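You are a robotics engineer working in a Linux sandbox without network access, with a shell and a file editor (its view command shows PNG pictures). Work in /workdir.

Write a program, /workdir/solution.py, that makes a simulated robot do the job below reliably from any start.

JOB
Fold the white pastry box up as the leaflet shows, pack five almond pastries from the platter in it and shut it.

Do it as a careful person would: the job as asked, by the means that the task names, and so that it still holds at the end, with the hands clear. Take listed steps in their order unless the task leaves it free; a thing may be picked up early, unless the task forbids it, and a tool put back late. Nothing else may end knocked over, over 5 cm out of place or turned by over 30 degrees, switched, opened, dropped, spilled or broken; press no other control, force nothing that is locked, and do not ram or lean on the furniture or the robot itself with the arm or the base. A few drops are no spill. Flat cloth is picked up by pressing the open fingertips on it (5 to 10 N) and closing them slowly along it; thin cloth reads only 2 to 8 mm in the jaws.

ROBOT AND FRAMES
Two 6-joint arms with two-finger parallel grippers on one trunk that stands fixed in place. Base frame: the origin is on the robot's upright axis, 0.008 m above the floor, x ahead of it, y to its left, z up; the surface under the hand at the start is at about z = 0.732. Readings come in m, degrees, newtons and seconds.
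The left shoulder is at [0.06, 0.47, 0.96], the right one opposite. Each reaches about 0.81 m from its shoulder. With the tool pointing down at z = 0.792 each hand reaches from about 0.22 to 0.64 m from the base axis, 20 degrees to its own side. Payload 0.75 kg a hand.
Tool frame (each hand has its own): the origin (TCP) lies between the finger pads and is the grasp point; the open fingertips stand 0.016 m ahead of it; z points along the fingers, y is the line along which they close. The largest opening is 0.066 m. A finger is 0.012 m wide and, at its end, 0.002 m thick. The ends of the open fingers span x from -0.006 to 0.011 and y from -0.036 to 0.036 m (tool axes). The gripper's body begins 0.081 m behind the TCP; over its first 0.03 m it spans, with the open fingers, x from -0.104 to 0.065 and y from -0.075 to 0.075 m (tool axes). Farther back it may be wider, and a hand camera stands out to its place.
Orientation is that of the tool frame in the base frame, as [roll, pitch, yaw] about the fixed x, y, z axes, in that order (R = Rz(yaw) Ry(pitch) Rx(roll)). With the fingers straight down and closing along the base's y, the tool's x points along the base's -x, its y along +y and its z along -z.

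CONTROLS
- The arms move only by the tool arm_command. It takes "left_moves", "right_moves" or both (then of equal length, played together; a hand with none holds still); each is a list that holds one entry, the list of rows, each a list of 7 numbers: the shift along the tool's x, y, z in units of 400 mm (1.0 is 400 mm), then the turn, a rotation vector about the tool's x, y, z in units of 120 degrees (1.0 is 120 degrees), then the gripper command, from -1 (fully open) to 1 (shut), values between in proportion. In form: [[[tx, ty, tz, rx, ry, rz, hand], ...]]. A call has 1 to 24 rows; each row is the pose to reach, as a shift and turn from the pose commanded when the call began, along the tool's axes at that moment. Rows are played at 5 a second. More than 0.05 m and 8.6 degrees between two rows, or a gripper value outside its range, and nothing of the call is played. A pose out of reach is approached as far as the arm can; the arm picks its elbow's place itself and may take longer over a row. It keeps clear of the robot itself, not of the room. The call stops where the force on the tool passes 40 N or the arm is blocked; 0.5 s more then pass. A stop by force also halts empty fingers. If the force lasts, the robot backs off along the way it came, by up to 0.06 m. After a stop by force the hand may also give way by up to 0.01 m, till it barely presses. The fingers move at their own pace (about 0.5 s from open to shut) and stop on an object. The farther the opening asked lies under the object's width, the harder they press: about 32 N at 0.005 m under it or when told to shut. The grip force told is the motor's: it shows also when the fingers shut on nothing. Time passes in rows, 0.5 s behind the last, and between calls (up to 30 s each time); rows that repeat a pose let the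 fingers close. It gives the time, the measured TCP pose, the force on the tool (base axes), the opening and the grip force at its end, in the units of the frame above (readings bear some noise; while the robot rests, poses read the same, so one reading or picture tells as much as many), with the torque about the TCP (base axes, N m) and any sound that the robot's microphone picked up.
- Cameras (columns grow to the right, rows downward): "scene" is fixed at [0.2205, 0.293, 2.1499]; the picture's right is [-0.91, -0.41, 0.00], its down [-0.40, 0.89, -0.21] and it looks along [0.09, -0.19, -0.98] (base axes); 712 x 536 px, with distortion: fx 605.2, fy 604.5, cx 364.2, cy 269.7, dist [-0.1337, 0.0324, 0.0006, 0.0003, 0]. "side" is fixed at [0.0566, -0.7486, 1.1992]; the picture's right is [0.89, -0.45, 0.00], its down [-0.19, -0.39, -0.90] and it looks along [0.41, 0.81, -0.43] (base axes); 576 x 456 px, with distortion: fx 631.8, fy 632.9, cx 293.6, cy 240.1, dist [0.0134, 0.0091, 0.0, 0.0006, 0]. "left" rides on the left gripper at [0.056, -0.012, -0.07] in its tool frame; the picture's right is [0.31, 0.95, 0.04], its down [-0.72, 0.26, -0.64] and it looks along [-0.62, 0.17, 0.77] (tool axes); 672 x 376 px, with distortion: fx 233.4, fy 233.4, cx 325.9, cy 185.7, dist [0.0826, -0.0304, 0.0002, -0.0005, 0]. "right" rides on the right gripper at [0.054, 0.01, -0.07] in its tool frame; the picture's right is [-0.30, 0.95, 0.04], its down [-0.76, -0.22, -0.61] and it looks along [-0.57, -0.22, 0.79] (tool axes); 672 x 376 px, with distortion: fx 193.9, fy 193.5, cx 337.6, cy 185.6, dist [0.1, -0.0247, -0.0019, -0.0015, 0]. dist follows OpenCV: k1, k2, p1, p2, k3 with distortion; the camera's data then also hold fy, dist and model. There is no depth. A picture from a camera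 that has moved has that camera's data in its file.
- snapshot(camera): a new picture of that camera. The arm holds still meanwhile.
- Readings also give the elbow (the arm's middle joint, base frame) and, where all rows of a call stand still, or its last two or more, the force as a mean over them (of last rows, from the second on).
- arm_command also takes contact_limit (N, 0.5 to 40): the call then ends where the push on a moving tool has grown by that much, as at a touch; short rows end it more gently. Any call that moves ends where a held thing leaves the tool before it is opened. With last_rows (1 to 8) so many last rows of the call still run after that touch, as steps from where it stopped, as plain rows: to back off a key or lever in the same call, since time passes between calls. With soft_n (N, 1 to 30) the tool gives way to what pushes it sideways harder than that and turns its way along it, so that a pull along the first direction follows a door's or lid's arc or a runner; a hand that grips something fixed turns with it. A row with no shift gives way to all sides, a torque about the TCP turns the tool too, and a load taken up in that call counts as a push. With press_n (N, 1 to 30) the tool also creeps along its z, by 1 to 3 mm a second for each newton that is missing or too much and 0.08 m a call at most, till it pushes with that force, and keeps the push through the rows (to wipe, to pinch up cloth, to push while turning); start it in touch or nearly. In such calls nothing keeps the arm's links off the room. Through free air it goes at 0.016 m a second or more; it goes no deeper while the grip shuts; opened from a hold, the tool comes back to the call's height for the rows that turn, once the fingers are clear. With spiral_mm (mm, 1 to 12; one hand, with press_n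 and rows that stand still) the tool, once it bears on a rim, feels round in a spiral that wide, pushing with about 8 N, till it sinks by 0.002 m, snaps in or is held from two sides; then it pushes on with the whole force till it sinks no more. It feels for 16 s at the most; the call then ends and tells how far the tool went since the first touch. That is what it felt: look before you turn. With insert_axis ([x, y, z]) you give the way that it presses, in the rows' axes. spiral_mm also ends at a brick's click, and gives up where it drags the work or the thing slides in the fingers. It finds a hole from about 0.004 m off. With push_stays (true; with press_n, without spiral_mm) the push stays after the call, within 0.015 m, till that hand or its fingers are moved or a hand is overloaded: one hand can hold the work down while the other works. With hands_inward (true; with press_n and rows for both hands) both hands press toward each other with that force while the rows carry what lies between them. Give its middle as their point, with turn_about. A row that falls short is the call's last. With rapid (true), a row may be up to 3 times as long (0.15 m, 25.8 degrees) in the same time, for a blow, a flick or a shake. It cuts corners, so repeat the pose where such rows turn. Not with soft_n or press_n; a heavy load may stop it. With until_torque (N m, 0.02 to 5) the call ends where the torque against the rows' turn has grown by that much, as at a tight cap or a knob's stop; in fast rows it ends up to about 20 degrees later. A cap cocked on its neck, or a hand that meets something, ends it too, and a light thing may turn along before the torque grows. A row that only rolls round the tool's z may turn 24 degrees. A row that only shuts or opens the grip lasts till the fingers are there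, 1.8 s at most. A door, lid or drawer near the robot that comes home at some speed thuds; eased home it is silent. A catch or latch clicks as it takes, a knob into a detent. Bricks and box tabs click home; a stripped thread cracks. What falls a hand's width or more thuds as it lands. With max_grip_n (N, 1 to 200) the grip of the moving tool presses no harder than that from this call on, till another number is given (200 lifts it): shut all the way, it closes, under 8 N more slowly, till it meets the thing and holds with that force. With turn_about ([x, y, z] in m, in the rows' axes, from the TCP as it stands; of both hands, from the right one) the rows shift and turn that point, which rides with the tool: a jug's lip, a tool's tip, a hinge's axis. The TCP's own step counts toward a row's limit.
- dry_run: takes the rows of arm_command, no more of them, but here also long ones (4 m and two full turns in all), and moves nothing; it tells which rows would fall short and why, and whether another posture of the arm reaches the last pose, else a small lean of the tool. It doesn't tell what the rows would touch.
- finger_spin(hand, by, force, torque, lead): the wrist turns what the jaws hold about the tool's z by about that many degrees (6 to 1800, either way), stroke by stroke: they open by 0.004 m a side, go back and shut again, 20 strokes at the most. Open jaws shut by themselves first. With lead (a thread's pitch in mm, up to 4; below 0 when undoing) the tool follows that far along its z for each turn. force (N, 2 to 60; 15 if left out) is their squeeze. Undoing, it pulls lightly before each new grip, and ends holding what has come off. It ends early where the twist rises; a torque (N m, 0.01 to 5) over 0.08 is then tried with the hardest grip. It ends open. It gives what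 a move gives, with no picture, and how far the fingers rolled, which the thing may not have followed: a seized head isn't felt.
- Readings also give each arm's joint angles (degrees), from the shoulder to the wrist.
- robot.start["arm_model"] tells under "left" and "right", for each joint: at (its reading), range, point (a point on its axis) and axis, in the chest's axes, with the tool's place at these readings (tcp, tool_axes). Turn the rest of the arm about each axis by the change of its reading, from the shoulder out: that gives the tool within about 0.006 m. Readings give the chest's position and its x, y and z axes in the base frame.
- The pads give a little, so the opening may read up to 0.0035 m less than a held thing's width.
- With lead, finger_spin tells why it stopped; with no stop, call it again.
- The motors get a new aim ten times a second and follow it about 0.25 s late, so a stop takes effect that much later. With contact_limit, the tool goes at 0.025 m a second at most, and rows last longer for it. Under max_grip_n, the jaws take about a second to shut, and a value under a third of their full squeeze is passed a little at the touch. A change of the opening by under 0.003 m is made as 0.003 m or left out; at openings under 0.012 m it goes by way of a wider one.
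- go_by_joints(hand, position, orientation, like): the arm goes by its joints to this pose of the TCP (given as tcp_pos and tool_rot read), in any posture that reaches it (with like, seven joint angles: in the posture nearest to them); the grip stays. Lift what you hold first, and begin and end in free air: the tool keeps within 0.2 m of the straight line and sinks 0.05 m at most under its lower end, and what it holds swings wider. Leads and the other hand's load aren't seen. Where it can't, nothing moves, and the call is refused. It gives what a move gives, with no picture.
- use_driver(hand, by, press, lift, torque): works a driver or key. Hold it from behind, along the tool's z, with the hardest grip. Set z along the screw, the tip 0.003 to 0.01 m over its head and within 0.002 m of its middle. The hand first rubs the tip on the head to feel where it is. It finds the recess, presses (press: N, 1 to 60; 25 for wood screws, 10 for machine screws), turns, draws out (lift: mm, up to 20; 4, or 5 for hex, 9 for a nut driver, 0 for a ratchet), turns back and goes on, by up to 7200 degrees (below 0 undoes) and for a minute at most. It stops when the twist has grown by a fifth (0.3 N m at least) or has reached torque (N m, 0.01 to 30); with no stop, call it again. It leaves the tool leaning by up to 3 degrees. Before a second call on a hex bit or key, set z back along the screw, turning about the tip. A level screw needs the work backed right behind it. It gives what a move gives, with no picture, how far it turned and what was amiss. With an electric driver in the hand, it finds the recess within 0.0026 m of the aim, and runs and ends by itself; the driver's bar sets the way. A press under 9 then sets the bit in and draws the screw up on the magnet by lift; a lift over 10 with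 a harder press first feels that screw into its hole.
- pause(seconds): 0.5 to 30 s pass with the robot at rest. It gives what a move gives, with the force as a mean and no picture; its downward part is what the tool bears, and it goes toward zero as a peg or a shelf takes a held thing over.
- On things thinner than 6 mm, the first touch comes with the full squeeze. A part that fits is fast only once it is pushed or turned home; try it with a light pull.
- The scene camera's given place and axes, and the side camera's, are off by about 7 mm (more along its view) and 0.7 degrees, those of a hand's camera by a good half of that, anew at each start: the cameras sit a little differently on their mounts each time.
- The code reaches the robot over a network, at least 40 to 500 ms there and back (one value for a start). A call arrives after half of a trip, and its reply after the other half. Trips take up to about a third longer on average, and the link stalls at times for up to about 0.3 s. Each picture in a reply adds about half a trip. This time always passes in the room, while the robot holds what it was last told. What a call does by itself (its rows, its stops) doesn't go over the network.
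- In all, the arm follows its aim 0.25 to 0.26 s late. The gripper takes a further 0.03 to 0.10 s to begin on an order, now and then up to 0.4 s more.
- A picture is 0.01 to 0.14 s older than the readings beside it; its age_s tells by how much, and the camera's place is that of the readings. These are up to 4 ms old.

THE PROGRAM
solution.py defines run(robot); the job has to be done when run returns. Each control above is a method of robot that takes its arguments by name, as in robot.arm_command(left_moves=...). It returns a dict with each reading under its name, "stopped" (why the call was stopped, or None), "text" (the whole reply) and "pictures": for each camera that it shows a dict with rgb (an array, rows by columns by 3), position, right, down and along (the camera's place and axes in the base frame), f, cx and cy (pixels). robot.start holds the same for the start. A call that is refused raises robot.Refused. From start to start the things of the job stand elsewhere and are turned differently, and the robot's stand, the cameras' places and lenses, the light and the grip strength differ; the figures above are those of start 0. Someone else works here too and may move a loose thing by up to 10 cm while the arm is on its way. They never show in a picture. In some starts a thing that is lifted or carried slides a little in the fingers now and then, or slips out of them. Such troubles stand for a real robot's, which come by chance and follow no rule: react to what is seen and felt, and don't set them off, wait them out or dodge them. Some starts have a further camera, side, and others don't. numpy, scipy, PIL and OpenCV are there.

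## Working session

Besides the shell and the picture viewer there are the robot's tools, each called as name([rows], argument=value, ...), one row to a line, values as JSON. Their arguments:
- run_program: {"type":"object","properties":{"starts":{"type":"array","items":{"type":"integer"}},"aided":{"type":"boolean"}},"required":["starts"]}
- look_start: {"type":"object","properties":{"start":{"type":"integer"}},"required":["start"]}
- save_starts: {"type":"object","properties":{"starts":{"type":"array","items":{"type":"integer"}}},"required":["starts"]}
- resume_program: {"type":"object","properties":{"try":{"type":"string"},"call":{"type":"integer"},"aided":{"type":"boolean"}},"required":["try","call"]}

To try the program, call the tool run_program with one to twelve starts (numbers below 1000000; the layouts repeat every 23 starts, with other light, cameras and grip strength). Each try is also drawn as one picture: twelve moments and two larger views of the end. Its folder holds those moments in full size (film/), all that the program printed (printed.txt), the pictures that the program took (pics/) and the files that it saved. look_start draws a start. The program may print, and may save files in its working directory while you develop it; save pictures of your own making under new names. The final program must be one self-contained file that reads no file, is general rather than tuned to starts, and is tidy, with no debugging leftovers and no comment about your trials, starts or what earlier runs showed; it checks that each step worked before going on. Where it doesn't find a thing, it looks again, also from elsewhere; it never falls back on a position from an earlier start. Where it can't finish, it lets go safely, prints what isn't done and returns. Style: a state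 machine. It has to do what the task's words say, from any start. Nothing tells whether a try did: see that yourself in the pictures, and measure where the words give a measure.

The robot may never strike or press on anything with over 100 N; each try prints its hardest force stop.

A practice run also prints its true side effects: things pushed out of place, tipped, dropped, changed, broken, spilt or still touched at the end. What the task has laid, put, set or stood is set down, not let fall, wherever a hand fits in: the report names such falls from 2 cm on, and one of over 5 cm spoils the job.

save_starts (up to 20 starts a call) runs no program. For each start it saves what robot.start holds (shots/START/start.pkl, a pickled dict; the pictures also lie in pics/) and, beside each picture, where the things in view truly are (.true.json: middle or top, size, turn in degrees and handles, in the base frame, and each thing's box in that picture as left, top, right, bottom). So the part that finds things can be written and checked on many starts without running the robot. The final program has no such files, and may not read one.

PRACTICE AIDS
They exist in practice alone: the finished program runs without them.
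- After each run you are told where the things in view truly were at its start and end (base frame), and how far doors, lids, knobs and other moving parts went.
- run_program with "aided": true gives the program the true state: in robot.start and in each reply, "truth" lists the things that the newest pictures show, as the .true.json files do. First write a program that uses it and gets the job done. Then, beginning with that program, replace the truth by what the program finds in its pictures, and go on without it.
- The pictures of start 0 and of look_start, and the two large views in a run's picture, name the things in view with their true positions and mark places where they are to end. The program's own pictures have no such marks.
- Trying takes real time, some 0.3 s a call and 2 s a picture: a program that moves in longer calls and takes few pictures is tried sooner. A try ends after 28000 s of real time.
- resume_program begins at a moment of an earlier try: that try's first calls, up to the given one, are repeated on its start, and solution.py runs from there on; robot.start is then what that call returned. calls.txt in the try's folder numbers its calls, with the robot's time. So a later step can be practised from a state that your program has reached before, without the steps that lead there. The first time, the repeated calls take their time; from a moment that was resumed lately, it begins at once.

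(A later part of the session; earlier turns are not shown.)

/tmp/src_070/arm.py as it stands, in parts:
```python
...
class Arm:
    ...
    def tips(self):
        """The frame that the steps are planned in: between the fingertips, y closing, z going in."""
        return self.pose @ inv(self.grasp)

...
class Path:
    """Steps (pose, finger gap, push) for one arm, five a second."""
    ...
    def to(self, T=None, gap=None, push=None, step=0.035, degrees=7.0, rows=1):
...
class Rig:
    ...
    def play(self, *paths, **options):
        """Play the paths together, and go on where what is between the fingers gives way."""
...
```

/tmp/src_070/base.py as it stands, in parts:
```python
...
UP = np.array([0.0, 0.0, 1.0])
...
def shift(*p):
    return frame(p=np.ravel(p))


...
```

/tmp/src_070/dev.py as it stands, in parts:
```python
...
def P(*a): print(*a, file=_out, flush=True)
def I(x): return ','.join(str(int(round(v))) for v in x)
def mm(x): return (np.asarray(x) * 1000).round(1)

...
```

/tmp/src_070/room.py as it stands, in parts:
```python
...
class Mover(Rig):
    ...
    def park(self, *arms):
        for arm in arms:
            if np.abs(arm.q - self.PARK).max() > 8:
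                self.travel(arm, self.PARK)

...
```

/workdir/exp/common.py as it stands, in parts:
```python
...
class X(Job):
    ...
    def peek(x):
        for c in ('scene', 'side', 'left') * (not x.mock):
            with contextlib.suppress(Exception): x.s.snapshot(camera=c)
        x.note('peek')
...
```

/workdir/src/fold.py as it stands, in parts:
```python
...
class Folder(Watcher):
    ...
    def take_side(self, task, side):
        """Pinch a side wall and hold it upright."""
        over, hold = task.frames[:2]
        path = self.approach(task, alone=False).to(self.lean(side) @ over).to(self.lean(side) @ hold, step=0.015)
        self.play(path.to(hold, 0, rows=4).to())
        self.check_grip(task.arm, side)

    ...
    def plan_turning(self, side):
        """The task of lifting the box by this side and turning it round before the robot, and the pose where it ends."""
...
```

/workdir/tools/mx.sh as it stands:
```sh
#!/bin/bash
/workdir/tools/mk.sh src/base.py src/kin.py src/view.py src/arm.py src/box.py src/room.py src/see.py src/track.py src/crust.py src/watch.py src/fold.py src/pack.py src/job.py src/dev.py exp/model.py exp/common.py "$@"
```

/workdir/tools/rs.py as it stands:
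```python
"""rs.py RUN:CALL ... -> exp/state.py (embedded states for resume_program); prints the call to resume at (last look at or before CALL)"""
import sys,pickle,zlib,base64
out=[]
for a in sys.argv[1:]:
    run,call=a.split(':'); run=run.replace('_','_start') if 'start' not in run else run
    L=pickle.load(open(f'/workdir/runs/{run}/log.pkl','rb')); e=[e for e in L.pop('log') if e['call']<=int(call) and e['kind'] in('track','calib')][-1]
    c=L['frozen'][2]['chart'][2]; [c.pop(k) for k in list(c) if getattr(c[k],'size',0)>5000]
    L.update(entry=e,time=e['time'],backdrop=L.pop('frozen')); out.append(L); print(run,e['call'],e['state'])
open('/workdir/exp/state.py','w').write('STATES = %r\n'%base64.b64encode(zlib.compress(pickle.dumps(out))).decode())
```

```bash
cd /workdir && cat src/room.py
```

```text
def block(pose, low, high):
    return inv(pose), np.asarray(low, float), np.asarray(high, float)


def specks(points):
    """Points as balls of no size."""
    return np.pad(points, ((0, 0), (0, 1)))


def clearance(balls, blocks):
    """Least distance between balls (x, y, z, radius) and blocks."""
    least = 1.0
    for undo, low, high in blocks:
        P = apply(undo, balls[:, :3])
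        out = np.maximum(low - P, P - high)
        least = min(least, (np.linalg.norm(np.maximum(out, 0), axis=1) + np.minimum(out.max(1), 0) - balls[:, 3]).min())
    return least


def grasp(flip, lean):
    """The tool's pose in the frame of a step: turned over or not, and leaning about the closing line."""
    return (shift(0, 0, -0.0049 * abs(sin(lean))) @ frame(turn((0, 1, 0), lean) @ turn(UP, 180 * flip))
            @ shift(-0.0033, 0, 0))


def spaced(frames, density=1):
    """Frames along the way through the given ones, not far apart and not needlessly close."""
    def apart(A, B):
        return density * max(np.linalg.norm(B[:3, 3] - A[:3, 3]) / 0.04, np.linalg.norm(rotvec(A[:3, :3].T @ B[:3, :3])) / 14)

    out = [frames[0]]
    for B in frames[1:]:
        A, count = out[-1], int(apart(out[-1], B))
        if apart(A, B) > 0.45 or B is frames[-1]:
            out += [blend(A, B, t) for t in np.arange(1, count + 1) / (count + 1)] + [B]
    return out


class Task:
    """The frames that a hand is to go through, led by one that lies `above` the first (a height or a vector).

    The tool may lean by up to `lean`, or by the angles listed there. The hand keeps off the box if that is `solid`.
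    Meanwhile the other hand stands at the end of the task `partner`.
    """

    def __init__(self, arm, frames, gap, lean=0, above=0.06, solid=True, partner=None):
        self.arm, self.gap, self.solid, self.partner = arm, gap, solid, partner
        leans = sorted(range(-lean, lean + 1, 10) if np.isscalar(lean) else lean, key=abs)
        self.grasps = [(abs(lean) / 150, grasp(flip, lean)) for lean in leans for flip in (0, 1)]
        self.frames = [shift(above * UP if np.isscalar(above) else above) @ frames[0], *frames]
        self.samples = spaced(self.frames)

    def as_held(self):
        """The task, with the tool held as it is now."""
        self.grasps = [(0, self.arm.grasp)]
        return self


class Cramped(Trouble):
    """The box has to stand elsewhere for this step; the arguments tell how to drag it there."""


class Stuck(Trouble):
    """There is no place for the box where this step can be done."""


class Mover(Rig):
    """Brings the hands to their work without touching anything on the way."""

    PARK = vec(-65, -10, 100, 0, 90, 0)
    BODY = [block(np.eye(4), (-0.3, -0.63, 0.775), (0.187, 0.63, 0.836))] + [
        block(shift(0.06, y, 0.83), (-0.1, -0.1, 0), (0.135, 0.1, 0.06)) for y in (-0.47, 0.47)]

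    def __init__(self, robot):
        super().__init__(robot)
        self.box, self.backdrop, self.table, self.things, self.drags = None, None, 0.74, [], 0
        self.seen, self.random = dict.fromkeys(PANELS, 0.0), np.random.default_rng(0)

    def other(self, arm):
        return self.right if arm is self.left else self.left

    def guesses(self):
        """The box as it is expected, as it was last seen, and as the fold in hand may have left it."""
        resting = frame(tool_axes(UP, self.box.pose[:3, 1]), (*self.box.pose[:2, 3], self.table + HALF))
        boxes = [self.box if self.box.tipped and self.right.gap < 0.015 else Box(resting, self.box.angles)]
        others = [AJAR] if self.box.angles["back"] > 80 else [SPRUNG, LOCKED] if self.seen["rim"] > 20 > self.seen["back"] else []
        for angles in [self.seen, *others]:
            if all(max(abs(box.angles[name] - angles[name]) for name in angles) > 20 for box in boxes):
                boxes.append(boxes[0].bent(angles))
        return boxes

    def doubts(self):
        """Blocks where the box's panels may be, other than expected."""
        return [block for box in self.guesses()[1:] for block in box.blocks()]

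    def ease(self, arm, postures, gap, blocks, fingers=False, beside=None):
        """How comfortable a run of postures is: 1 with ample room, below 0 if it can't be done.

        The fingers count against the blocks and the table only if `fingers` is set; `beside` is the other arm.
        """
        postures = np.array(postures)
        if np.abs(np.diff(postures, axis=0)).max(initial=0) > 70:
            return -9.0
        margin = min(arm.margin(q) for q in postures) / 10
        if margin < 0:
            return margin - 2
        balls = arm.balls(postures, gap)
        body, balls = balls[:, 0 if fingers else 6:].reshape(-1, 4), balls.reshape(-1, 4)
        room = min(clearance(balls, self.BODY + self.things), (body[:, 2] - body[:, 3]).min() - self.table + 0.01,
                   clearance(body, blocks) + 0.01)
        if clearance(balls, self.BODY) < 0.045:
            room = min(room, clearance(arm.balls(postures - arm.offset, gap).reshape(-1, 4), self.BODY) - 0.004)
        if beside is not None:
            apart = np.linalg.norm(balls[:, None, :3] - beside[:, :3], axis=2) - balls[:, 3:] - beside[:, 3]
            room = min(room, apart.min() + 0.005)
        return min(1.0, margin, room / 0.015)

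    def choose(self, task, move=np.eye(4), beside=None, least=-99.0):
        """The best way to hold the tool through a task, the box being moved by `move`: (worth, ease, grasp)."""
        arm, best = task.arm, (-99.0, -99.0, None)
        blocks = Box(move @ self.box.pose, self.box.angles).blocks() if task.solid else []
        if task.partner and beside is None:
            other, G = task.partner.arm, self.choose(task.partner, move)[2]
            if G is None:
                return best
            beside = other.balls(other.angles(move @ task.partner.frames[-1] @ G), task.partner.gap)
        for cost, G in task.grasps:
            if best[0] > 1 - cost:
                break
            postures = list(itertools.takewhile(lambda q: q is not None and arm.margin(q) / 10 > least,
                                                (arm.angles(move @ F @ G) for F in task.samples)))
            if len(postures) == len(task.samples) and not arm.is_barred(postures):
                ease = self.ease(arm, postures, task.gap, blocks, beside=beside)
                worth = ease - cost - abs(postures[0][5] - arm.q[5]) / 4000
                best = max(best, (worth, ease, G), key=lambda option: option[0])
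        return best

    def aside(self, arm):
        other = self.other(arm)
        return other.balls(other.q, other.gap)

    def travel(self, arm, goal):
        """Go to these joint angles, by a detour if the straight way is not free."""
        beside, gap = self.aside(arm), max(arm.gap, arm.aim_gap)
        ends = np.vstack(arm.balls([arm.q, goal], gap))
        blocks = self.box.blocks() + [block for block in self.doubts() if clearance(ends, [block]) > 0.005] if self.box else []

        def raised(q, up, back):
            T = arm.chain.forward(q + arm.offset)
            inward = unit((arm.chain.shoulder - T[:3, 3]) * (1, 1, 0))
            return arm.angles(shift(up * UP + back * inward) @ T)

        def ease(stops):
            if any(q is None for q in stops):
                return -9.0
            way = [q for a, b in zip(stops, stops[1:]) for q in np.linspace(a, b, int(np.abs(b - a).max() / 1.5) + 3)]
            return self.ease(arm, way or stops, gap, blocks, True, beside)

        enough, ways = min(0.9, ease([arm.q]), ease([goal])) - 0.05, []
        for rise in [None] + [(up, back) for up in (0.05, 0.11, 0.18) for back in (0, 0.06)]:
            middle = [raised(q, *rise) for q in (arm.q, goal)] if rise else []
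            for stops in [middle[:1], middle[1:], middle][:1 + len(middle)]:
                ways.append((ease([arm.q, *stops, goal]), stops))
                if ways[-1][0] >= enough:
                    break
            if ways[-1][0] >= enough:
                break
        worth, stops = max(ways, key=lambda way: way[0])
        if worth < min(0, enough):
            raise Trouble(f"the {arm.name} arm has no free way")
        for q in stops + [goal]:
            self.jump(arm, q)

    def park(self, *arms):
        for arm in arms:
            if np.abs(arm.q - self.PARK).max() > 8:
                self.travel(arm, self.PARK)

    def best_place(self, tasks, moving, place, low, high):
        """Search the poses `place(*x)` for one near x = 0 where these tasks are easy: the ease, and the poses that lead there.

        `moving(poses)` is the task that takes the box along.
        """
        here, rim = self.box.pose, apply(inv(self.box.pose), self.box.rim())
        low_points = [apply(inv(here), F[:3, 3]) for task in tasks for F in task.samples if F[2, 3] < self.table + 0.05]
        feet = np.vstack([0.9 * PANELS["floor"].outline, *low_points])

        def spare(pose):
            return clearance(specks(apply(pose, rim)), self.BODY + self.things)

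        def way_to(pose):
            ends = [(*T[:2, 3], yaw_of(T)) for T in (here, pose)]
            stops = [*itertools.product(*zip(*ends)), *self.random.normal(np.mean(ends, 0), (0.04, 0.04, 15), (12, 3))]
            detours = [[frame(turn(UP, yaw - yaw_of(T)) @ T[:3, :3], (x, y, T[2, 3])) for T in (here, pose)] for x, y, yaw in stops]
            for way in [[pose]] + [[*detour, pose] for detour in detours]:
                if all(spare(F) > enough - 0.002 for F in spaced([here, *way], 3)) and self.choose(moving(way), least=0)[1] > tight:
                    return way

        enough, tight = min(0.01, spare(here) - 0.001), np.clip(self.choose(moving([]))[1] - 0.05, -0.6, 0)
        best = (-9.0, -9.0, [], 0 * vec(*low))
        for count, scale, unless in ((500, None, 1), (2000, None, -1), (80, 0.15, 1), (60, 0.07, 1), (40, 0.03, 1)):
            xs = self.random.uniform(low, high, (count * (best[0] < unless), len(low)))
            if scale:
                xs = best[3] + self.random.normal(0, scale, xs.shape) * (vec(*high) - low)
            for x in sorted(np.clip(xs, low, high), key=np.linalg.norm):
                cost, ease, pose = np.linalg.norm(x) / 400, 0.8, place(*x)
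                if ease - cost < best[0] or not self.backdrop.bears(apply(pose, feet)[:, :2]).all() or spare(pose) < max(enough, 0):
                    continue
                least = max(-0.7, best[0] + cost)
                for task in tasks:
                    if ease > least:
                        ease = min(ease, self.choose(task, pose @ inv(here), least=least)[1])
                worth = ease - cost - 2 * max(0, 0.3 - ease)
                way = ease > least and worth > best[0] and way_to(pose)
                if way:
                    best = worth, ease, way, x
        return best[1:3]

    def handles(self):
        """How the left hand might move the box: pinching a side wall or pressing on the floor while that is empty."""
        box = self.box
        for name in box.standing_sides:
            along = apply(inv(box.crease(name)) @ box.pose, (0, 0.045 if box.angles["back"] < 15 else -0.04, 0))[0]
            yield box.bent({name: 90}).astride(name, 0.032, along), name
        for u in (0, -0.05, 0.05) if box.angles["back"] < 30 else ():
            yield straddle(box.pose, (0.02, HALF), 0, 0.06, u), None

    def make_room(self, *tasks):
        """Make sure that the box stands where the hands can do these tasks."""
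        def place(x, y, yaw):
            return shift(x / 1000, y / 1000, 0) @ self.box.pose @ frame(turn(UP, yaw / 4))

        def moving(poses):
            frames = [pose @ inv(self.box.pose) @ hold for pose in (self.box.pose, *poses)]
            return Task(self.left, frames, *((0.03, 20, 0.05) if side else (0.06, 30, 0.07)), False)

        now, options = min(self.choose(task)[1] for task in tasks), []
        for hold, side in self.handles() if now < (0.3 if self.drags < 2 else -0.1) else ():
            if self.choose(moving([]))[1] > 0.05 and all(worth < 0.45 for worth, _ in options):
                least, most = 4 * bool(side and not self.box.reversed) * (vec(-25, 42) - yaw_of(self.box.pose))
                ease, way = self.best_place(tasks, moving, place, (-130, -280, least), (130, 200, most))
                if ease > max(-0.1, now + 0.4 * (now > -0.05)):
                    options.append((ease + 0.15 * bool(side), Cramped(moving(way), side, way[-1])))
        if options:
            raise max(options, key=lambda option: option[0])[1]
        if now < -0.1:
            raise Stuck("there is no room for the hands")

    def approach(self, task, alone=True):
        """Bring the hand to the first frame of the task, held so that it can go through all of them."""
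        arm, other = task.arm, self.other(task.arm)
        if alone:
            self.make_room(task)
        if not (task.partner or self.engaged(other)) and self.choose(task, beside=self.aside(arm) + (0, 0, 0, 0.04))[0] < self.choose(task)[0]:
            self.park(other)
        _, ease, G = self.choose(task, beside=self.aside(arm))
        if ease < -0.3:
            raise Trouble(f"the {arm.name} hand has no room")
        self.travel(arm, arm.angles(shift(0.004 * UP) @ task.frames[0] @ G))
        arm.grasp = G
        arm.aim = arm.tips
        return Path(arm).to(task.frames[0], task.gap).to().to()

    def withdraw(self, arm, gap=None, by=0.06):
        """Let go, take the load off and draw the fingers back."""
        back = unit(UP - arm.pose[:3, 2])
        path = Path(arm).to(gap=gap, push=0, rows=2).to()
        self.play(path.to(shift(0.008 * back) @ arm.aim, rows=2).to(shift(by * back) @ arm.aim, step=0.02))

    def engaged(self, arm):
        """Whether the fingers are at the box or down at the table."""
        fingers = arm.balls(arm.q, arm.gap)[:6]
        return arm.pose[2, 3] < self.table + 0.045 or bool(self.box) and clearance(fingers, self.box.blocks()) < 0.008

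    def let_go(self, *arms):
        """Open the hands a little and draw them back from whatever they are at."""
        for arm in arms:
            tipped = arm is self.right and bool(self.box) and self.box.tipped
            for by in (0.07, 0.04, 0.02):
                try:
                    if self.engaged(arm):
                        self.play(Path(arm).to(arm.tips, np.clip(arm.gap + 0.016, 0.05 * tipped, OPEN), push=0, rows=3), max_grip_n=200)
                        self.withdraw(arm, by=by)
                except Trouble:
                    continue
```

```bash
cd /workdir && cat > exp/turn.py <<'EOF'
def main(x):
    side = 'near side'
    arm, (task, end) = x.left, x.plan_turning(side)
    _, _, start, up, *aloft, down, last = task.frames
    x.park(x.right)
    x.take_side(task, side)
    x.play(Path(arm).to(shift(0.007 * UP) @ start, step=0.01, degrees=2.5).to(up, step=0.01))
    for k, F in enumerate((*aloft, down)):
        try:
            x.play(Path(arm).to(F, step=0.012, degrees=4))
        except Trouble as t:
            P('stop', t); x.peek(); break
        P(x.s.n, k, I(mm(arm.tips[:3, 3])), 'q', I(arm.q), 'F', I(arm.force), x.s.o['left_torque'], arm.gap)
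        if k in (4, 6, 7, 8): x.peek()
EOF
python3 tools/rs.py 071_43:133 && tools/mx.sh exp/state.py exp/turn.py
```

```text
071_start43 133 SIDES
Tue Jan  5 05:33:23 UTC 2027
```

resume_program(try="071_start43", call=133)

```text
start 43: the program ran to its end; ended at 354 s after 27 calls; force stops 1, the hardest at 40 N; side effects: pillow box left side is still touched; picture: runs/072_start43/film.png
truly, at the start (base frame, m): white pastry box middle [0.322, 0.291, 0.751], turned -157.0 degrees; almond pastry middle [0.56, -0.183, 0.766], turned -86.0 degrees; white pastry box inside top [0.323, 0.289, 0.753], turned -157.0 degrees; almond pastry middle [0.676, -0.175, 0.766], turned -102.0 degrees; almond pastry middle [0.485, -0.204, 0.766], turned -91.0 degrees; almond pastry middle [0.61, -0.198, 0.766], turned 93.0 degrees; almond pastry middle [0.422, -0.214, 0.766], turned -78.0 degrees; white pastry box right back ear middle [0.242, 0.131, 0.751], turned to 0.0 degrees (shut 90.0, open 0.0); white pastry box right lid wing middle [0.295, 0.029, 0.751], turned to 0.0 degrees (shut 90.0, open 0.0); white pastry box back wall middle [0.367, 0.184, 0.751], turned to -0.0 degrees (shut 90.0, open 0.0); white pastry box lid middle [0.41, 0.082, 0.751], turned to 0.0 degrees (shut 90.0, open 0.0); white pastry box right side middle [0.197, 0.238, 0.751], turned to 0.0 degrees (shut 90.0, open 0.0); white pastry box lid flap middle [0.452, -0.017, 0.751], turned to 0.0 degrees (shut 90.0, open 0.0); white pastry box left lid wing middle [0.528, 0.128, 0.751], turned to 0.0 degrees (shut 90.0, open 0.0); white pastry box left back ear middle [0.492, 0.237, 0.751], turned to 0.0 degrees (shut 90.0, open 0.0); white pastry box right front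 ear middle [0.151, 0.346, 0.751], turned to -0.0 degrees (shut 90.0, open 0.0)
truly, at the end (base frame, m): white pastry box middle [0.332, 0.161, 0.933], turned -84.0 degrees; almond pastry middle [0.56, -0.183, 0.766], turned -86.0 degrees; white pastry box inside top [0.334, 0.16, 0.934], turned -84.0 degrees; almond pastry middle [0.676, -0.175, 0.766], turned -102.0 degrees; almond pastry middle [0.485, -0.204, 0.766], turned -91.0 degrees; almond pastry middle [0.61, -0.198, 0.766], turned 93.0 degrees; almond pastry middle [0.422, -0.214, 0.766], turned -78.0 degrees; white pastry box left back ear middle [0.434, 0.254, 1.047], turned to -29.4 degrees (shut 90.0, open 0.0); white pastry box left side middle [0.326, 0.222, 1.051], turned to 33.5 degrees (shut 90.0, open 0.0); white pastry box back wall middle [0.446, 0.18, 0.929], turned to -1.1 degrees (shut 90.0, open 0.0); white pastry box left lid wing middle [0.551, 0.272, 1.028], turned to 0.0 degrees (shut 90.0, open 0.0); white pastry box left front ear middle [0.211, 0.218, 1.054], turned to -28.8 degrees (shut 90.0, open 0.0); white pastry box lid middle [0.555, 0.201, 0.923], turned to -1.3 degrees (shut 90.0, open 0.0); white pastry box front wall middle [0.217, 0.142, 0.937], turned to 0.8 degrees (shut 90.0, open 0.0); white pastry box wall top middle [0.19, 0.137, 0.939], turned to 0.2 degrees (shut 90.0, open 0.0); white pastry box right back ear middle [0.454, 0.104, 0.817], turned to 0.8 degrees (shut 90.0, open 0.0)
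truly, parts that move: white pastry box right back ear turns from 90 (shut) to 0 (open) degrees: 0 at the start, 0 to 1 on the way, 0.8 at the end; white pastry box right lid wing turns from 90 (shut) to 0 (open) degrees: 0 at the start, 0 to 0.8 on the way, 0.8 at the end; white pastry box back wall turns from 90 (shut) to 0 (open) degrees: -0 at the start, -1.8 to 0.3 on the way, -1.1 at the end; white pastry box lid turns from 90 (shut) to 0 (open) degrees: 0 at the start, -1.7 to 1.3 on the way, -1.3 at the end; white pastry box right side turns from 90 (shut) to 0 (open) degrees: 0 at the start, 0 to 1.3 on the way, 1.2 at the end; white pastry box lid flap turns from 90 (shut) to 0 (open) degrees: 0 at the start, 0 to 0 on the way, 0 at the end; white pastry box left lid wing turns from 90 (shut) to 0 (open) degrees: 0 at the start, 0 to 0 on the way, 0 at the end; white pastry box left back ear turns from 90 (shut) to 0 (open) degrees: 0 at the start, -58.1 to 48.2 on the way, -29.4 at the end
```

```bash
cd /workdir && cat runs/072_start43/out.txt | cut -c1-200; ls runs/072_start43/pics | grep png | tail -12; cat tools/pics.py
```

```text
  7 see m0.010 B315,305 -157
turning 0.74 ['446,281,764', '499,125,1005', '450,194,1005', '366,209,1005', '296,161,1005', '281,77,1005'] 431,172,749 12
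15 0 498,127,1004 q 35,40,37,8,96,-44 F -19,14,-8 [-0.18, -0.22, -0.03] 0.0017
16 1 490,153,1001 q 34,31,53,6,88,-31 F 20,-14,5 [0.16, 0.17, 0.0] 0.0017
17 2 474,177,1002 q 34,24,65,4,82,-16 F 18,-11,3 [0.17, 0.2, -0.07] 0.0017
18 3 455,197,1007 q 35,17,74,1,79,-1 F 16,-7,7 [0.35, 0.32, -0.25] 0.002
19 4 431,212,1008 q 36,11,82,-2,76,16 F 17,-4,9 [0.35, 0.43, -0.36] 0.002
 22 peek  
23 5 414,229,1023 q 38,6,87,-7,76,33 F 24,2,16 [0.05, -0.19, -0.48] 0.004
   ! 24 stopped in row 4 (left hand): the force on the tool passed its limit at 40 N (the readings are from after the stop); the commanded pose is now the measured one
stop stopped in row 4 (left hand): the force on the tool passed its limit at 40 N (the readings are from after the stop); the commanded pose is now the measured one
 27 peek  
169_left.png
170_right.png
172_scene.png
173_left.png
174_right.png
178_scene.png
188_scene.png
189_side.png
190_left.png
193_scene.png
194_side.png
195_left.png
"""pics.py RUN_K CALL,CALL,.. [scale] [per row]: raw pictures (scene cropped) -> /tmp/m.png"""
exec(open('/workdir/tools/data.py').read())
L=load(sys.argv[1].replace('_','_start')); s=float(sys.argv[3]) if len(sys.argv)>3 else .7; n=int(sys.argv[4]) if len(sys.argv)>4 else 3; ims=[]
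for c in map(int,sys.argv[2].split(',')):
    f=L['file'][c]; im=cv2.imread(f)
    if 'scene' in f:
        j=json.load(open(f[:-4]+'.json')); j['rgb']=im; m=View(j).pixels(vec([.42,.05,.74]))[0].astype(int); o=np.maximum(0,m-(240,188)); im=im[o[1]:o[1]+376,o[0]:o[0]+480].copy()
    cv2.putText(im,str(c),(5,22),0,0.8,(0,255,0),2); ims.append(cv2.resize(im,None,fx=s,fy=s,interpolation=cv2.INTER_AREA))
grid([ims[k:k+n] for k in range(0,len(ims),n)])
```

```bash
cd /workdir && python3 - <<'EOF'
import cv2, numpy as np
d='runs/072_start43/pics/'
a=[cv2.imread(d+f) for f in ('188_scene.png','189_side.png','193_scene.png','194_side.png')]
a=[cv2.resize(i,(560,int(560*i.shape[0]/i.shape[1]))) for i in a]
h=max(i.shape[0] for i in a); a=[np.pad(i,((0,h-i.shape[0]),(0,0),(0,0))) for i in a]
cv2.imwrite('/tmp/m.png',np.vstack([np.hstack(a[:2]),np.hstack(a[2:])]))
EOF
```

```text
(no output)
```

View /tmp/m.png

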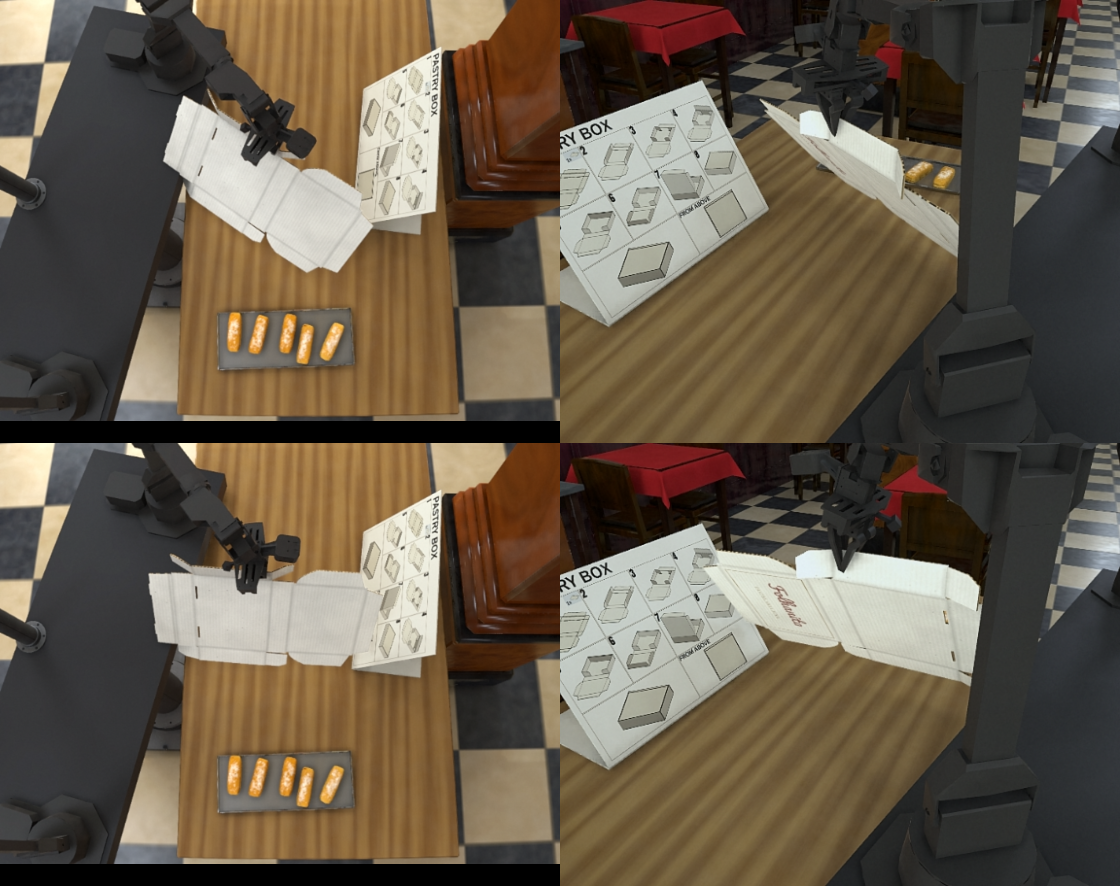

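```bash
cd /workdir
cat src/box.py; cat tools/data.py tools/ed.py tools/mockall.sh
```

```text
PASTRIES = 5
CARD = 0.003
HALF = CARD / 2
FOOT = (0, -0.0931, -HALF)
BALANCE = vec(0, 0.073, 0)
LOCKED = {"front": 90, "rim": 90, "inner": 90, "near front ear": 90, "far front ear": 90}
SPRUNG = {"front": 52, "rim": 53, "inner": 57}
SHUT = {"back": 90, "lid": 90, "flap": 88}
AJAR = {"back": 50, "lid": 38, "flap": 55}


def mirrored(half):
    return half + [(-x, y) for x, y in half[::-1]]


def blank():
    """The die-cut blank: name -> (parent, hinge point, outward direction, outline), flat, in mm.

    x runs from the near side to the far side, y from the front wall to the lid.
    """
    parts = {
        "floor": (None, (0, 0), (0, 1), mirrored([(111.5, -91.6), (111.5, 91.6)])),
        "front": ("floor", (0, -91.6), (0, -1), mirrored([(111.5, -140.8), (111.5, -91.6)])),
        "rim": ("front", (0, -140.8), (0, -1), mirrored([(109.2, -147.5), (109.2, -140.8)])),
        "inner": ("rim", (0, -147.5), (0, -1),
                  mirrored([(45, -195.1), (45, -198.2), (78, -198.2), (78, -195.1), (106.4, -195.1), (108.9, -147.5)])),
        "back": ("floor", (0, 91.6), (0, 1), mirrored([(111.5, 91.6), (111.5, 140.8)])),
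        "lid": ("back", (0, 140.8), (0, 1), mirrored([(107.5, 140.8), (107.5, 314)])),
        "flap": ("lid", (0, 314), (0, 1), mirrored([(102.7, 314), (91, 355.3)])),
    }
    for side, s in (("near", -1), ("far", 1)):
        for name, parent, hinge, out, outline in (
                ("side", "floor", (111.5, 0), (1, 0), [(111.5, -88.2), (161.1, -88.2), (161.1, 88.2), (111.5, 88.2)]),
                ("front ear", side + " side", (136.8, -88.2), (0, -1),
                 [(113.8, -148.6), (149, -148.6), (159.2, -130), (159.2, -88.2), (113.8, -88.2)]),
                ("back ear", side + " side", (136.8, 88.2), (0, 1),
                 [(113.8, 88.2), (159.2, 88.2), (159.2, 126), (149, 144.4), (113.8, 144.4)]),
                ("wing", "lid", (106.6, 227.5), (1, 0),
                 [(106.6, 146), (118, 149.5), (128, 158), (138.2, 171.9), (148.5, 191.2), (148.5, 291.7), (106.6, 307.8)])):
            parts[f"{side} {name}"] = (parent, (s * hinge[0], hinge[1]), (s * out[0], out[1]),
                                       [(s * x, y) for x, y in outline][::s])
    return parts


def straddle(H, inner, tilt, gap, along=0.0):
    """Fingers across a crease H: the inner fingertip at (y, z) = inner, the closing line raised by tilt."""
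    y, z = vec(0, cos(tilt), sin(tilt)), vec(0, sin(tilt), -cos(tilt))
    return H @ frame(tool_axes(z, y), vec(along, *inner) + y * gap / 2)


class Panel:
    """A stiff part of the blank. Its frame: x along its crease, y across the panel, z to the box's inside."""

    def __init__(self, parent, hinge, out, outline):
        self.parent = parent
        self.flat = frame(tool_axes(UP, vec(*out, 0)), vec(*hinge, 0) / 1000)
        self.outline = apply(inv(self.flat), np.c_[outline, np.zeros(len(outline))] / 1000)
        self.length = self.outline[:, 1].max()
        self.middle = self.outline[self.outline[:, 1] > self.length - 0.001, 0].mean()
        marks, ways = [], []
        for a, b in zip(self.outline, np.roll(self.outline, -1, 0)):
            count = int(np.linalg.norm(b - a) / 0.004)
            marks.extend(np.linspace(a, b, count + 1)[1:-1])
            ways.extend([unit(b - a)] * (count - 1))
        self.marks, self.ways = np.array(marks), np.array(ways)


PANELS = {name: Panel(*data) for name, data in blank().items()}


class Box:
    """Where the box's floor is and how far each crease is bent."""

    LINKS = [(list(PANELS).index(panel.parent), inv(PANELS[panel.parent].flat) @ panel.flat)
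             for panel in PANELS.values() if panel.parent]

    def __init__(self, pose, angles=None):
        self.pose = pose
        self.angles = {name: 0.0 for name in PANELS} | (angles or {})

    def frames(self):
        frames = frame(turn((1, 0, 0), list(self.angles.values())))
        frames[0] = self.pose
        for k, (parent, link) in enumerate(self.LINKS, 1):
            frames[k] = frames[parent] @ link @ frames[k]
        return frames

    def panel(self, name):
        return self.frames()[list(PANELS).index(name)]

    def crease(self, name):
        """The frame that the panel would have if its own crease were flat."""
        return self.bent({name: 0}).panel(name)

    def astride(self, name, height, along=0.0):
        """Fingers astride a standing panel, their tips `height` from its crease."""
        angle = self.angles[name]
        return straddle(self.crease(name), (height * cos(angle), height * sin(angle)), angle - 90, 0, along)

    @property
    def locked(self):
        return self.angles["front"] + self.angles["rim"] + self.angles["inner"] > 255

    @property
    def tipped(self):
        return self.pose[2, 1] > 0.05

    @property
    def reversed(self):
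        """Whether the lid lies to the robot's right."""
        return self.pose[1, 1] < 0

    @property
    def standing_sides(self):
        return [name for name in ("near side", "far side") if self.angles[name] > 55]

    def bent(self, angles):
        return Box(self.pose, self.angles | angles)

    def faces(self, eye):
        """For each panel, the frame of the face that is seen from the eye."""
        frames = self.frames()
        frames[:, :3, 3] += HALF * frames[:, :3, 2] * np.sign(((eye - frames[:, :3, 3]) * frames[:, :3, 2]).sum(1))[:, None]
        return dict(zip(PANELS, frames))

    def drawing(self, eye):
        """The (label, corners) of the faces seen from the eye, hindmost first."""
        faces = [(k, apply(T, PANELS[name].outline)) for k, (name, T) in enumerate(self.faces(eye).items(), 1)]
        return sorted(faces, key=lambda face: face[1][:, 2].mean() - 0.1 * np.linalg.norm(face[1].mean(0) - eye))

    def blocks(self):
        return [block(T, panel.outline.min(0), panel.outline.max(0)) for T, panel in zip(self.frames(), PANELS.values())]

    def rim(self):
        """Points along the edges of all panels."""
        return np.vstack([apply(T, np.linspace(panel.outline, np.roll(panel.outline, 1, 0), 8).reshape(-1, 3))
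                          for T, panel in zip(self.frames(), PANELS.values())])


class Pastry:
    """A pastry's frame: x along it, z up, in its middle."""

    LENGTH, WIDTH, HEIGHT = 0.099, 0.0345, 0.0235
    HALF = vec(LENGTH, WIDTH, HEIGHT) / 2
    WAYS = np.array([unit(way) for way in itertools.product((-1, -0.1, 0.1, 1), repeat=3)])

    def __init__(self, pose):
        self.pose = pose

    def skin(self):
        """Points on the rounded corners."""
        return apply(self.pose, np.sign(self.WAYS) * (self.HALF - 0.009) + 0.009 * self.WAYS)

    def hold(self, tilt, higher=0.0):
        """Fingers across the pastry, their tips close over what it lies on, or `higher` up toward its middle."""
        depth = max(0.0005, self.HEIGHT / 2 - 0.004 - higher - self.WIDTH / 2 * abs(sin(tilt))) / cos(tilt)
        return self.pose @ frame(turn((1, 0, 0), tilt) @ DOWN) @ shift(0, 0, depth)

    def rolled(self, angle):
        """The pastry rolled about its length and raised so that it rests on its edge."""
        rise = (self.WIDTH * abs(sin(angle)) - self.HEIGHT * (1 - cos(angle))) / 2
        return Pastry(self.pose @ frame(turn((1, 0, 0), angle), (0, 0, rise)))

    def lies_at(self, other):
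        D = inv(other.pose) @ self.pose
        return abs(D[0, 3]) < 0.016 and abs(D[1, 3]) < 0.013 and abs(D[1, 0]) < sin(14)
exec(open('/workdir/tools/lib.py').read())
def thaw(f):
    if not (isinstance(f, tuple) and len(f) == 3 and isinstance(f[0], str)): return f
    o = object.__new__(globals()[f[1]]); o.__dict__.update({k: thaw(v) for k, v in f[2].items()}); return o
def load(run):
    d='/workdir/runs/'+run; L=pickle.load(open(d+'/log.pkl','rb'))
    snaps=[int(l.split()[0]) for l in open(d+'/calls.txt') if 'snapshot' in l]
    files=sorted((f for f in glob.glob(d+'/pics/*.png') if not os.path.basename(f).startswith('000_')),key=lambda f:int(os.path.basename(f).split('_')[0]))
    if len(files)<len(snaps): snaps=[c-snaps[-len(files)] for c in snaps[-len(files):]]
    if 'frozen' in L: L['backdrop']=thaw(L['frozen'])
    L['files']=files; L['snaps']=snaps; L['file']=dict(zip(snaps,files)); return L
def getview(L,v):
    cam,call,pose,tr=v[:4]; f=next(L['file'][c] for c in range(call,call-4,-1) if cam in L['file'].get(c,'')); assert cam in f,(cam,f)
    j=json.load(open(f[:-4]+'.json')); j['rgb']=cv2.imread(f)[...,::-1]; w=View(j); w.pose=pose; w.raw=j['rgb']
    w.palette=Palette.__new__(Palette); w.palette.wood,w.palette.card=L['palettes'][cam]; w.camera=cam; w.backdrop=backdrop(L) if pose is not None else None; return w
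def backdrop(L):
    if 'backdrop' not in L:
        call=max(c for c in L['snaps'] if c<=L['log'][0]['call']); v=getview(L,('scene',call,None,None)); j=json.load(open(L['file'][call][:-4]+'.json')); j['rgb']=v.raw
        v.pose=View(j).pose@L['scene_mount']; L['backdrop']=Backdrop(v,Box(L['origin']),L['things'])
    return L['backdrop']
def overlay(ev,boxes,scale=1):
    im=np.clip(ev.chart.rgb,0,255).astype(np.uint8)[...,::-1].copy(); r=ev.region
    im=(0.75*im+0.25*np.dstack([255*(r>0.5),0*r,255*(r<-0.5)])).astype(np.uint8); im=cv2.resize(im,None,fx=scale,fy=scale)
    for b,c in zip(boxes,((0,255,0),(0,0,255),(255,0,0))):
        for n,T in zip(PANELS,b.frames()): cv2.polylines(im,[np.round(16*((ev.chart.cells(apply(T,PANELS[n].outline))+.5)*scale-.5)).astype(np.int32)],True,c,1,cv2.LINE_AA,4)
    return im[::-1]
def grid(rows,f='/tmp/m.png'):
    rs=[]
    for r in rows:
        h=max(i.shape[0] for i in r); rs.append(np.hstack([np.pad(i,((0,h-i.shape[0]),(0,0),(0,0))) for i in r]))
    w=max(r.shape[1] for r in rs); cv2.imwrite(f,np.vstack([np.pad(r,((0,0),(0,w-r.shape[1]),(0,0))) for r in rs]))
def short(n): return ''.join(w[0] for w in n.split()) if ' ' in n else n
def job(run,k=-1):
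    L=load(run); i=int(run.split('start')[1])
    class R: start=start(i%23); Refused=Exception
    j=Job(R); e=L['log'][k]; j.box=Box(*e['fit']); j.table,j.things,j.leaflet,j.platter=L['table'],L['things'],L['leaflet'],L['platter']
    j.windows={h:cv2.resize(w.astype(np.float32),(672,376)) for h,w in L['windows'].items()}
    for a,c in zip(j.arms,L['arms']): a.offset,a.mount,a.told_mount=c; a.q=j.PARK.copy()
    return j,L
def sub(f,a,b,n=1):
    f='/workdir/'+f; s=open(f).read(); assert a in s,(f,a); open(f,'w').write(s.replace(a,b,n))
def cut(f,a,b,new):
    f='/workdir/'+f; s=open(f).read(); i=s.index(a); j=s.index(b,i) if b else len(s); open(f,'w').write(s[:i]+new+s[j:])
def add(f,new): open('/workdir/'+f,'a').write(new)
#!/bin/bash
cd /workdir; echo ${@:-0 1 2 3 4 5 6 7 8 9 10 11} | tr ' ' '\n' | OMP_NUM_THREADS=1 xargs -P2 -I{} sh -c 'python3 tools/mock.py {} > /tmp/mock{}.txt 2>&1'
for i in ${@:-0 1 2 3 4 5 6 7 8 9 10 11}; do echo "$i: $(cut -c9-12 /tmp/mock$i.txt) d$(grep -c drag /tmp/mock$i/out.txt) $(grep slot /tmp/mock$i/out.txt | awk '{printf "%s%s",$3,substr($4,1,1)}' | sed s/0r1r2r3r4r//) $(grep -v present /tmp/mock$i/out.txt | grep -B1 -E '^(While|Not|[A-Za-z]*Error)' | grep -v '^--' | sed -E 's/^ *[0-9]+ (t[0-9]+ >> )?//; s/While [a-z ]*:/!/; s/Not done.*/NOT DONE/; s/ [0-9]+,.*//' | sort | uniq -c | sed -E 's/^ +//' | tr '\n' ';' | cut -c1-300)"; done
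```

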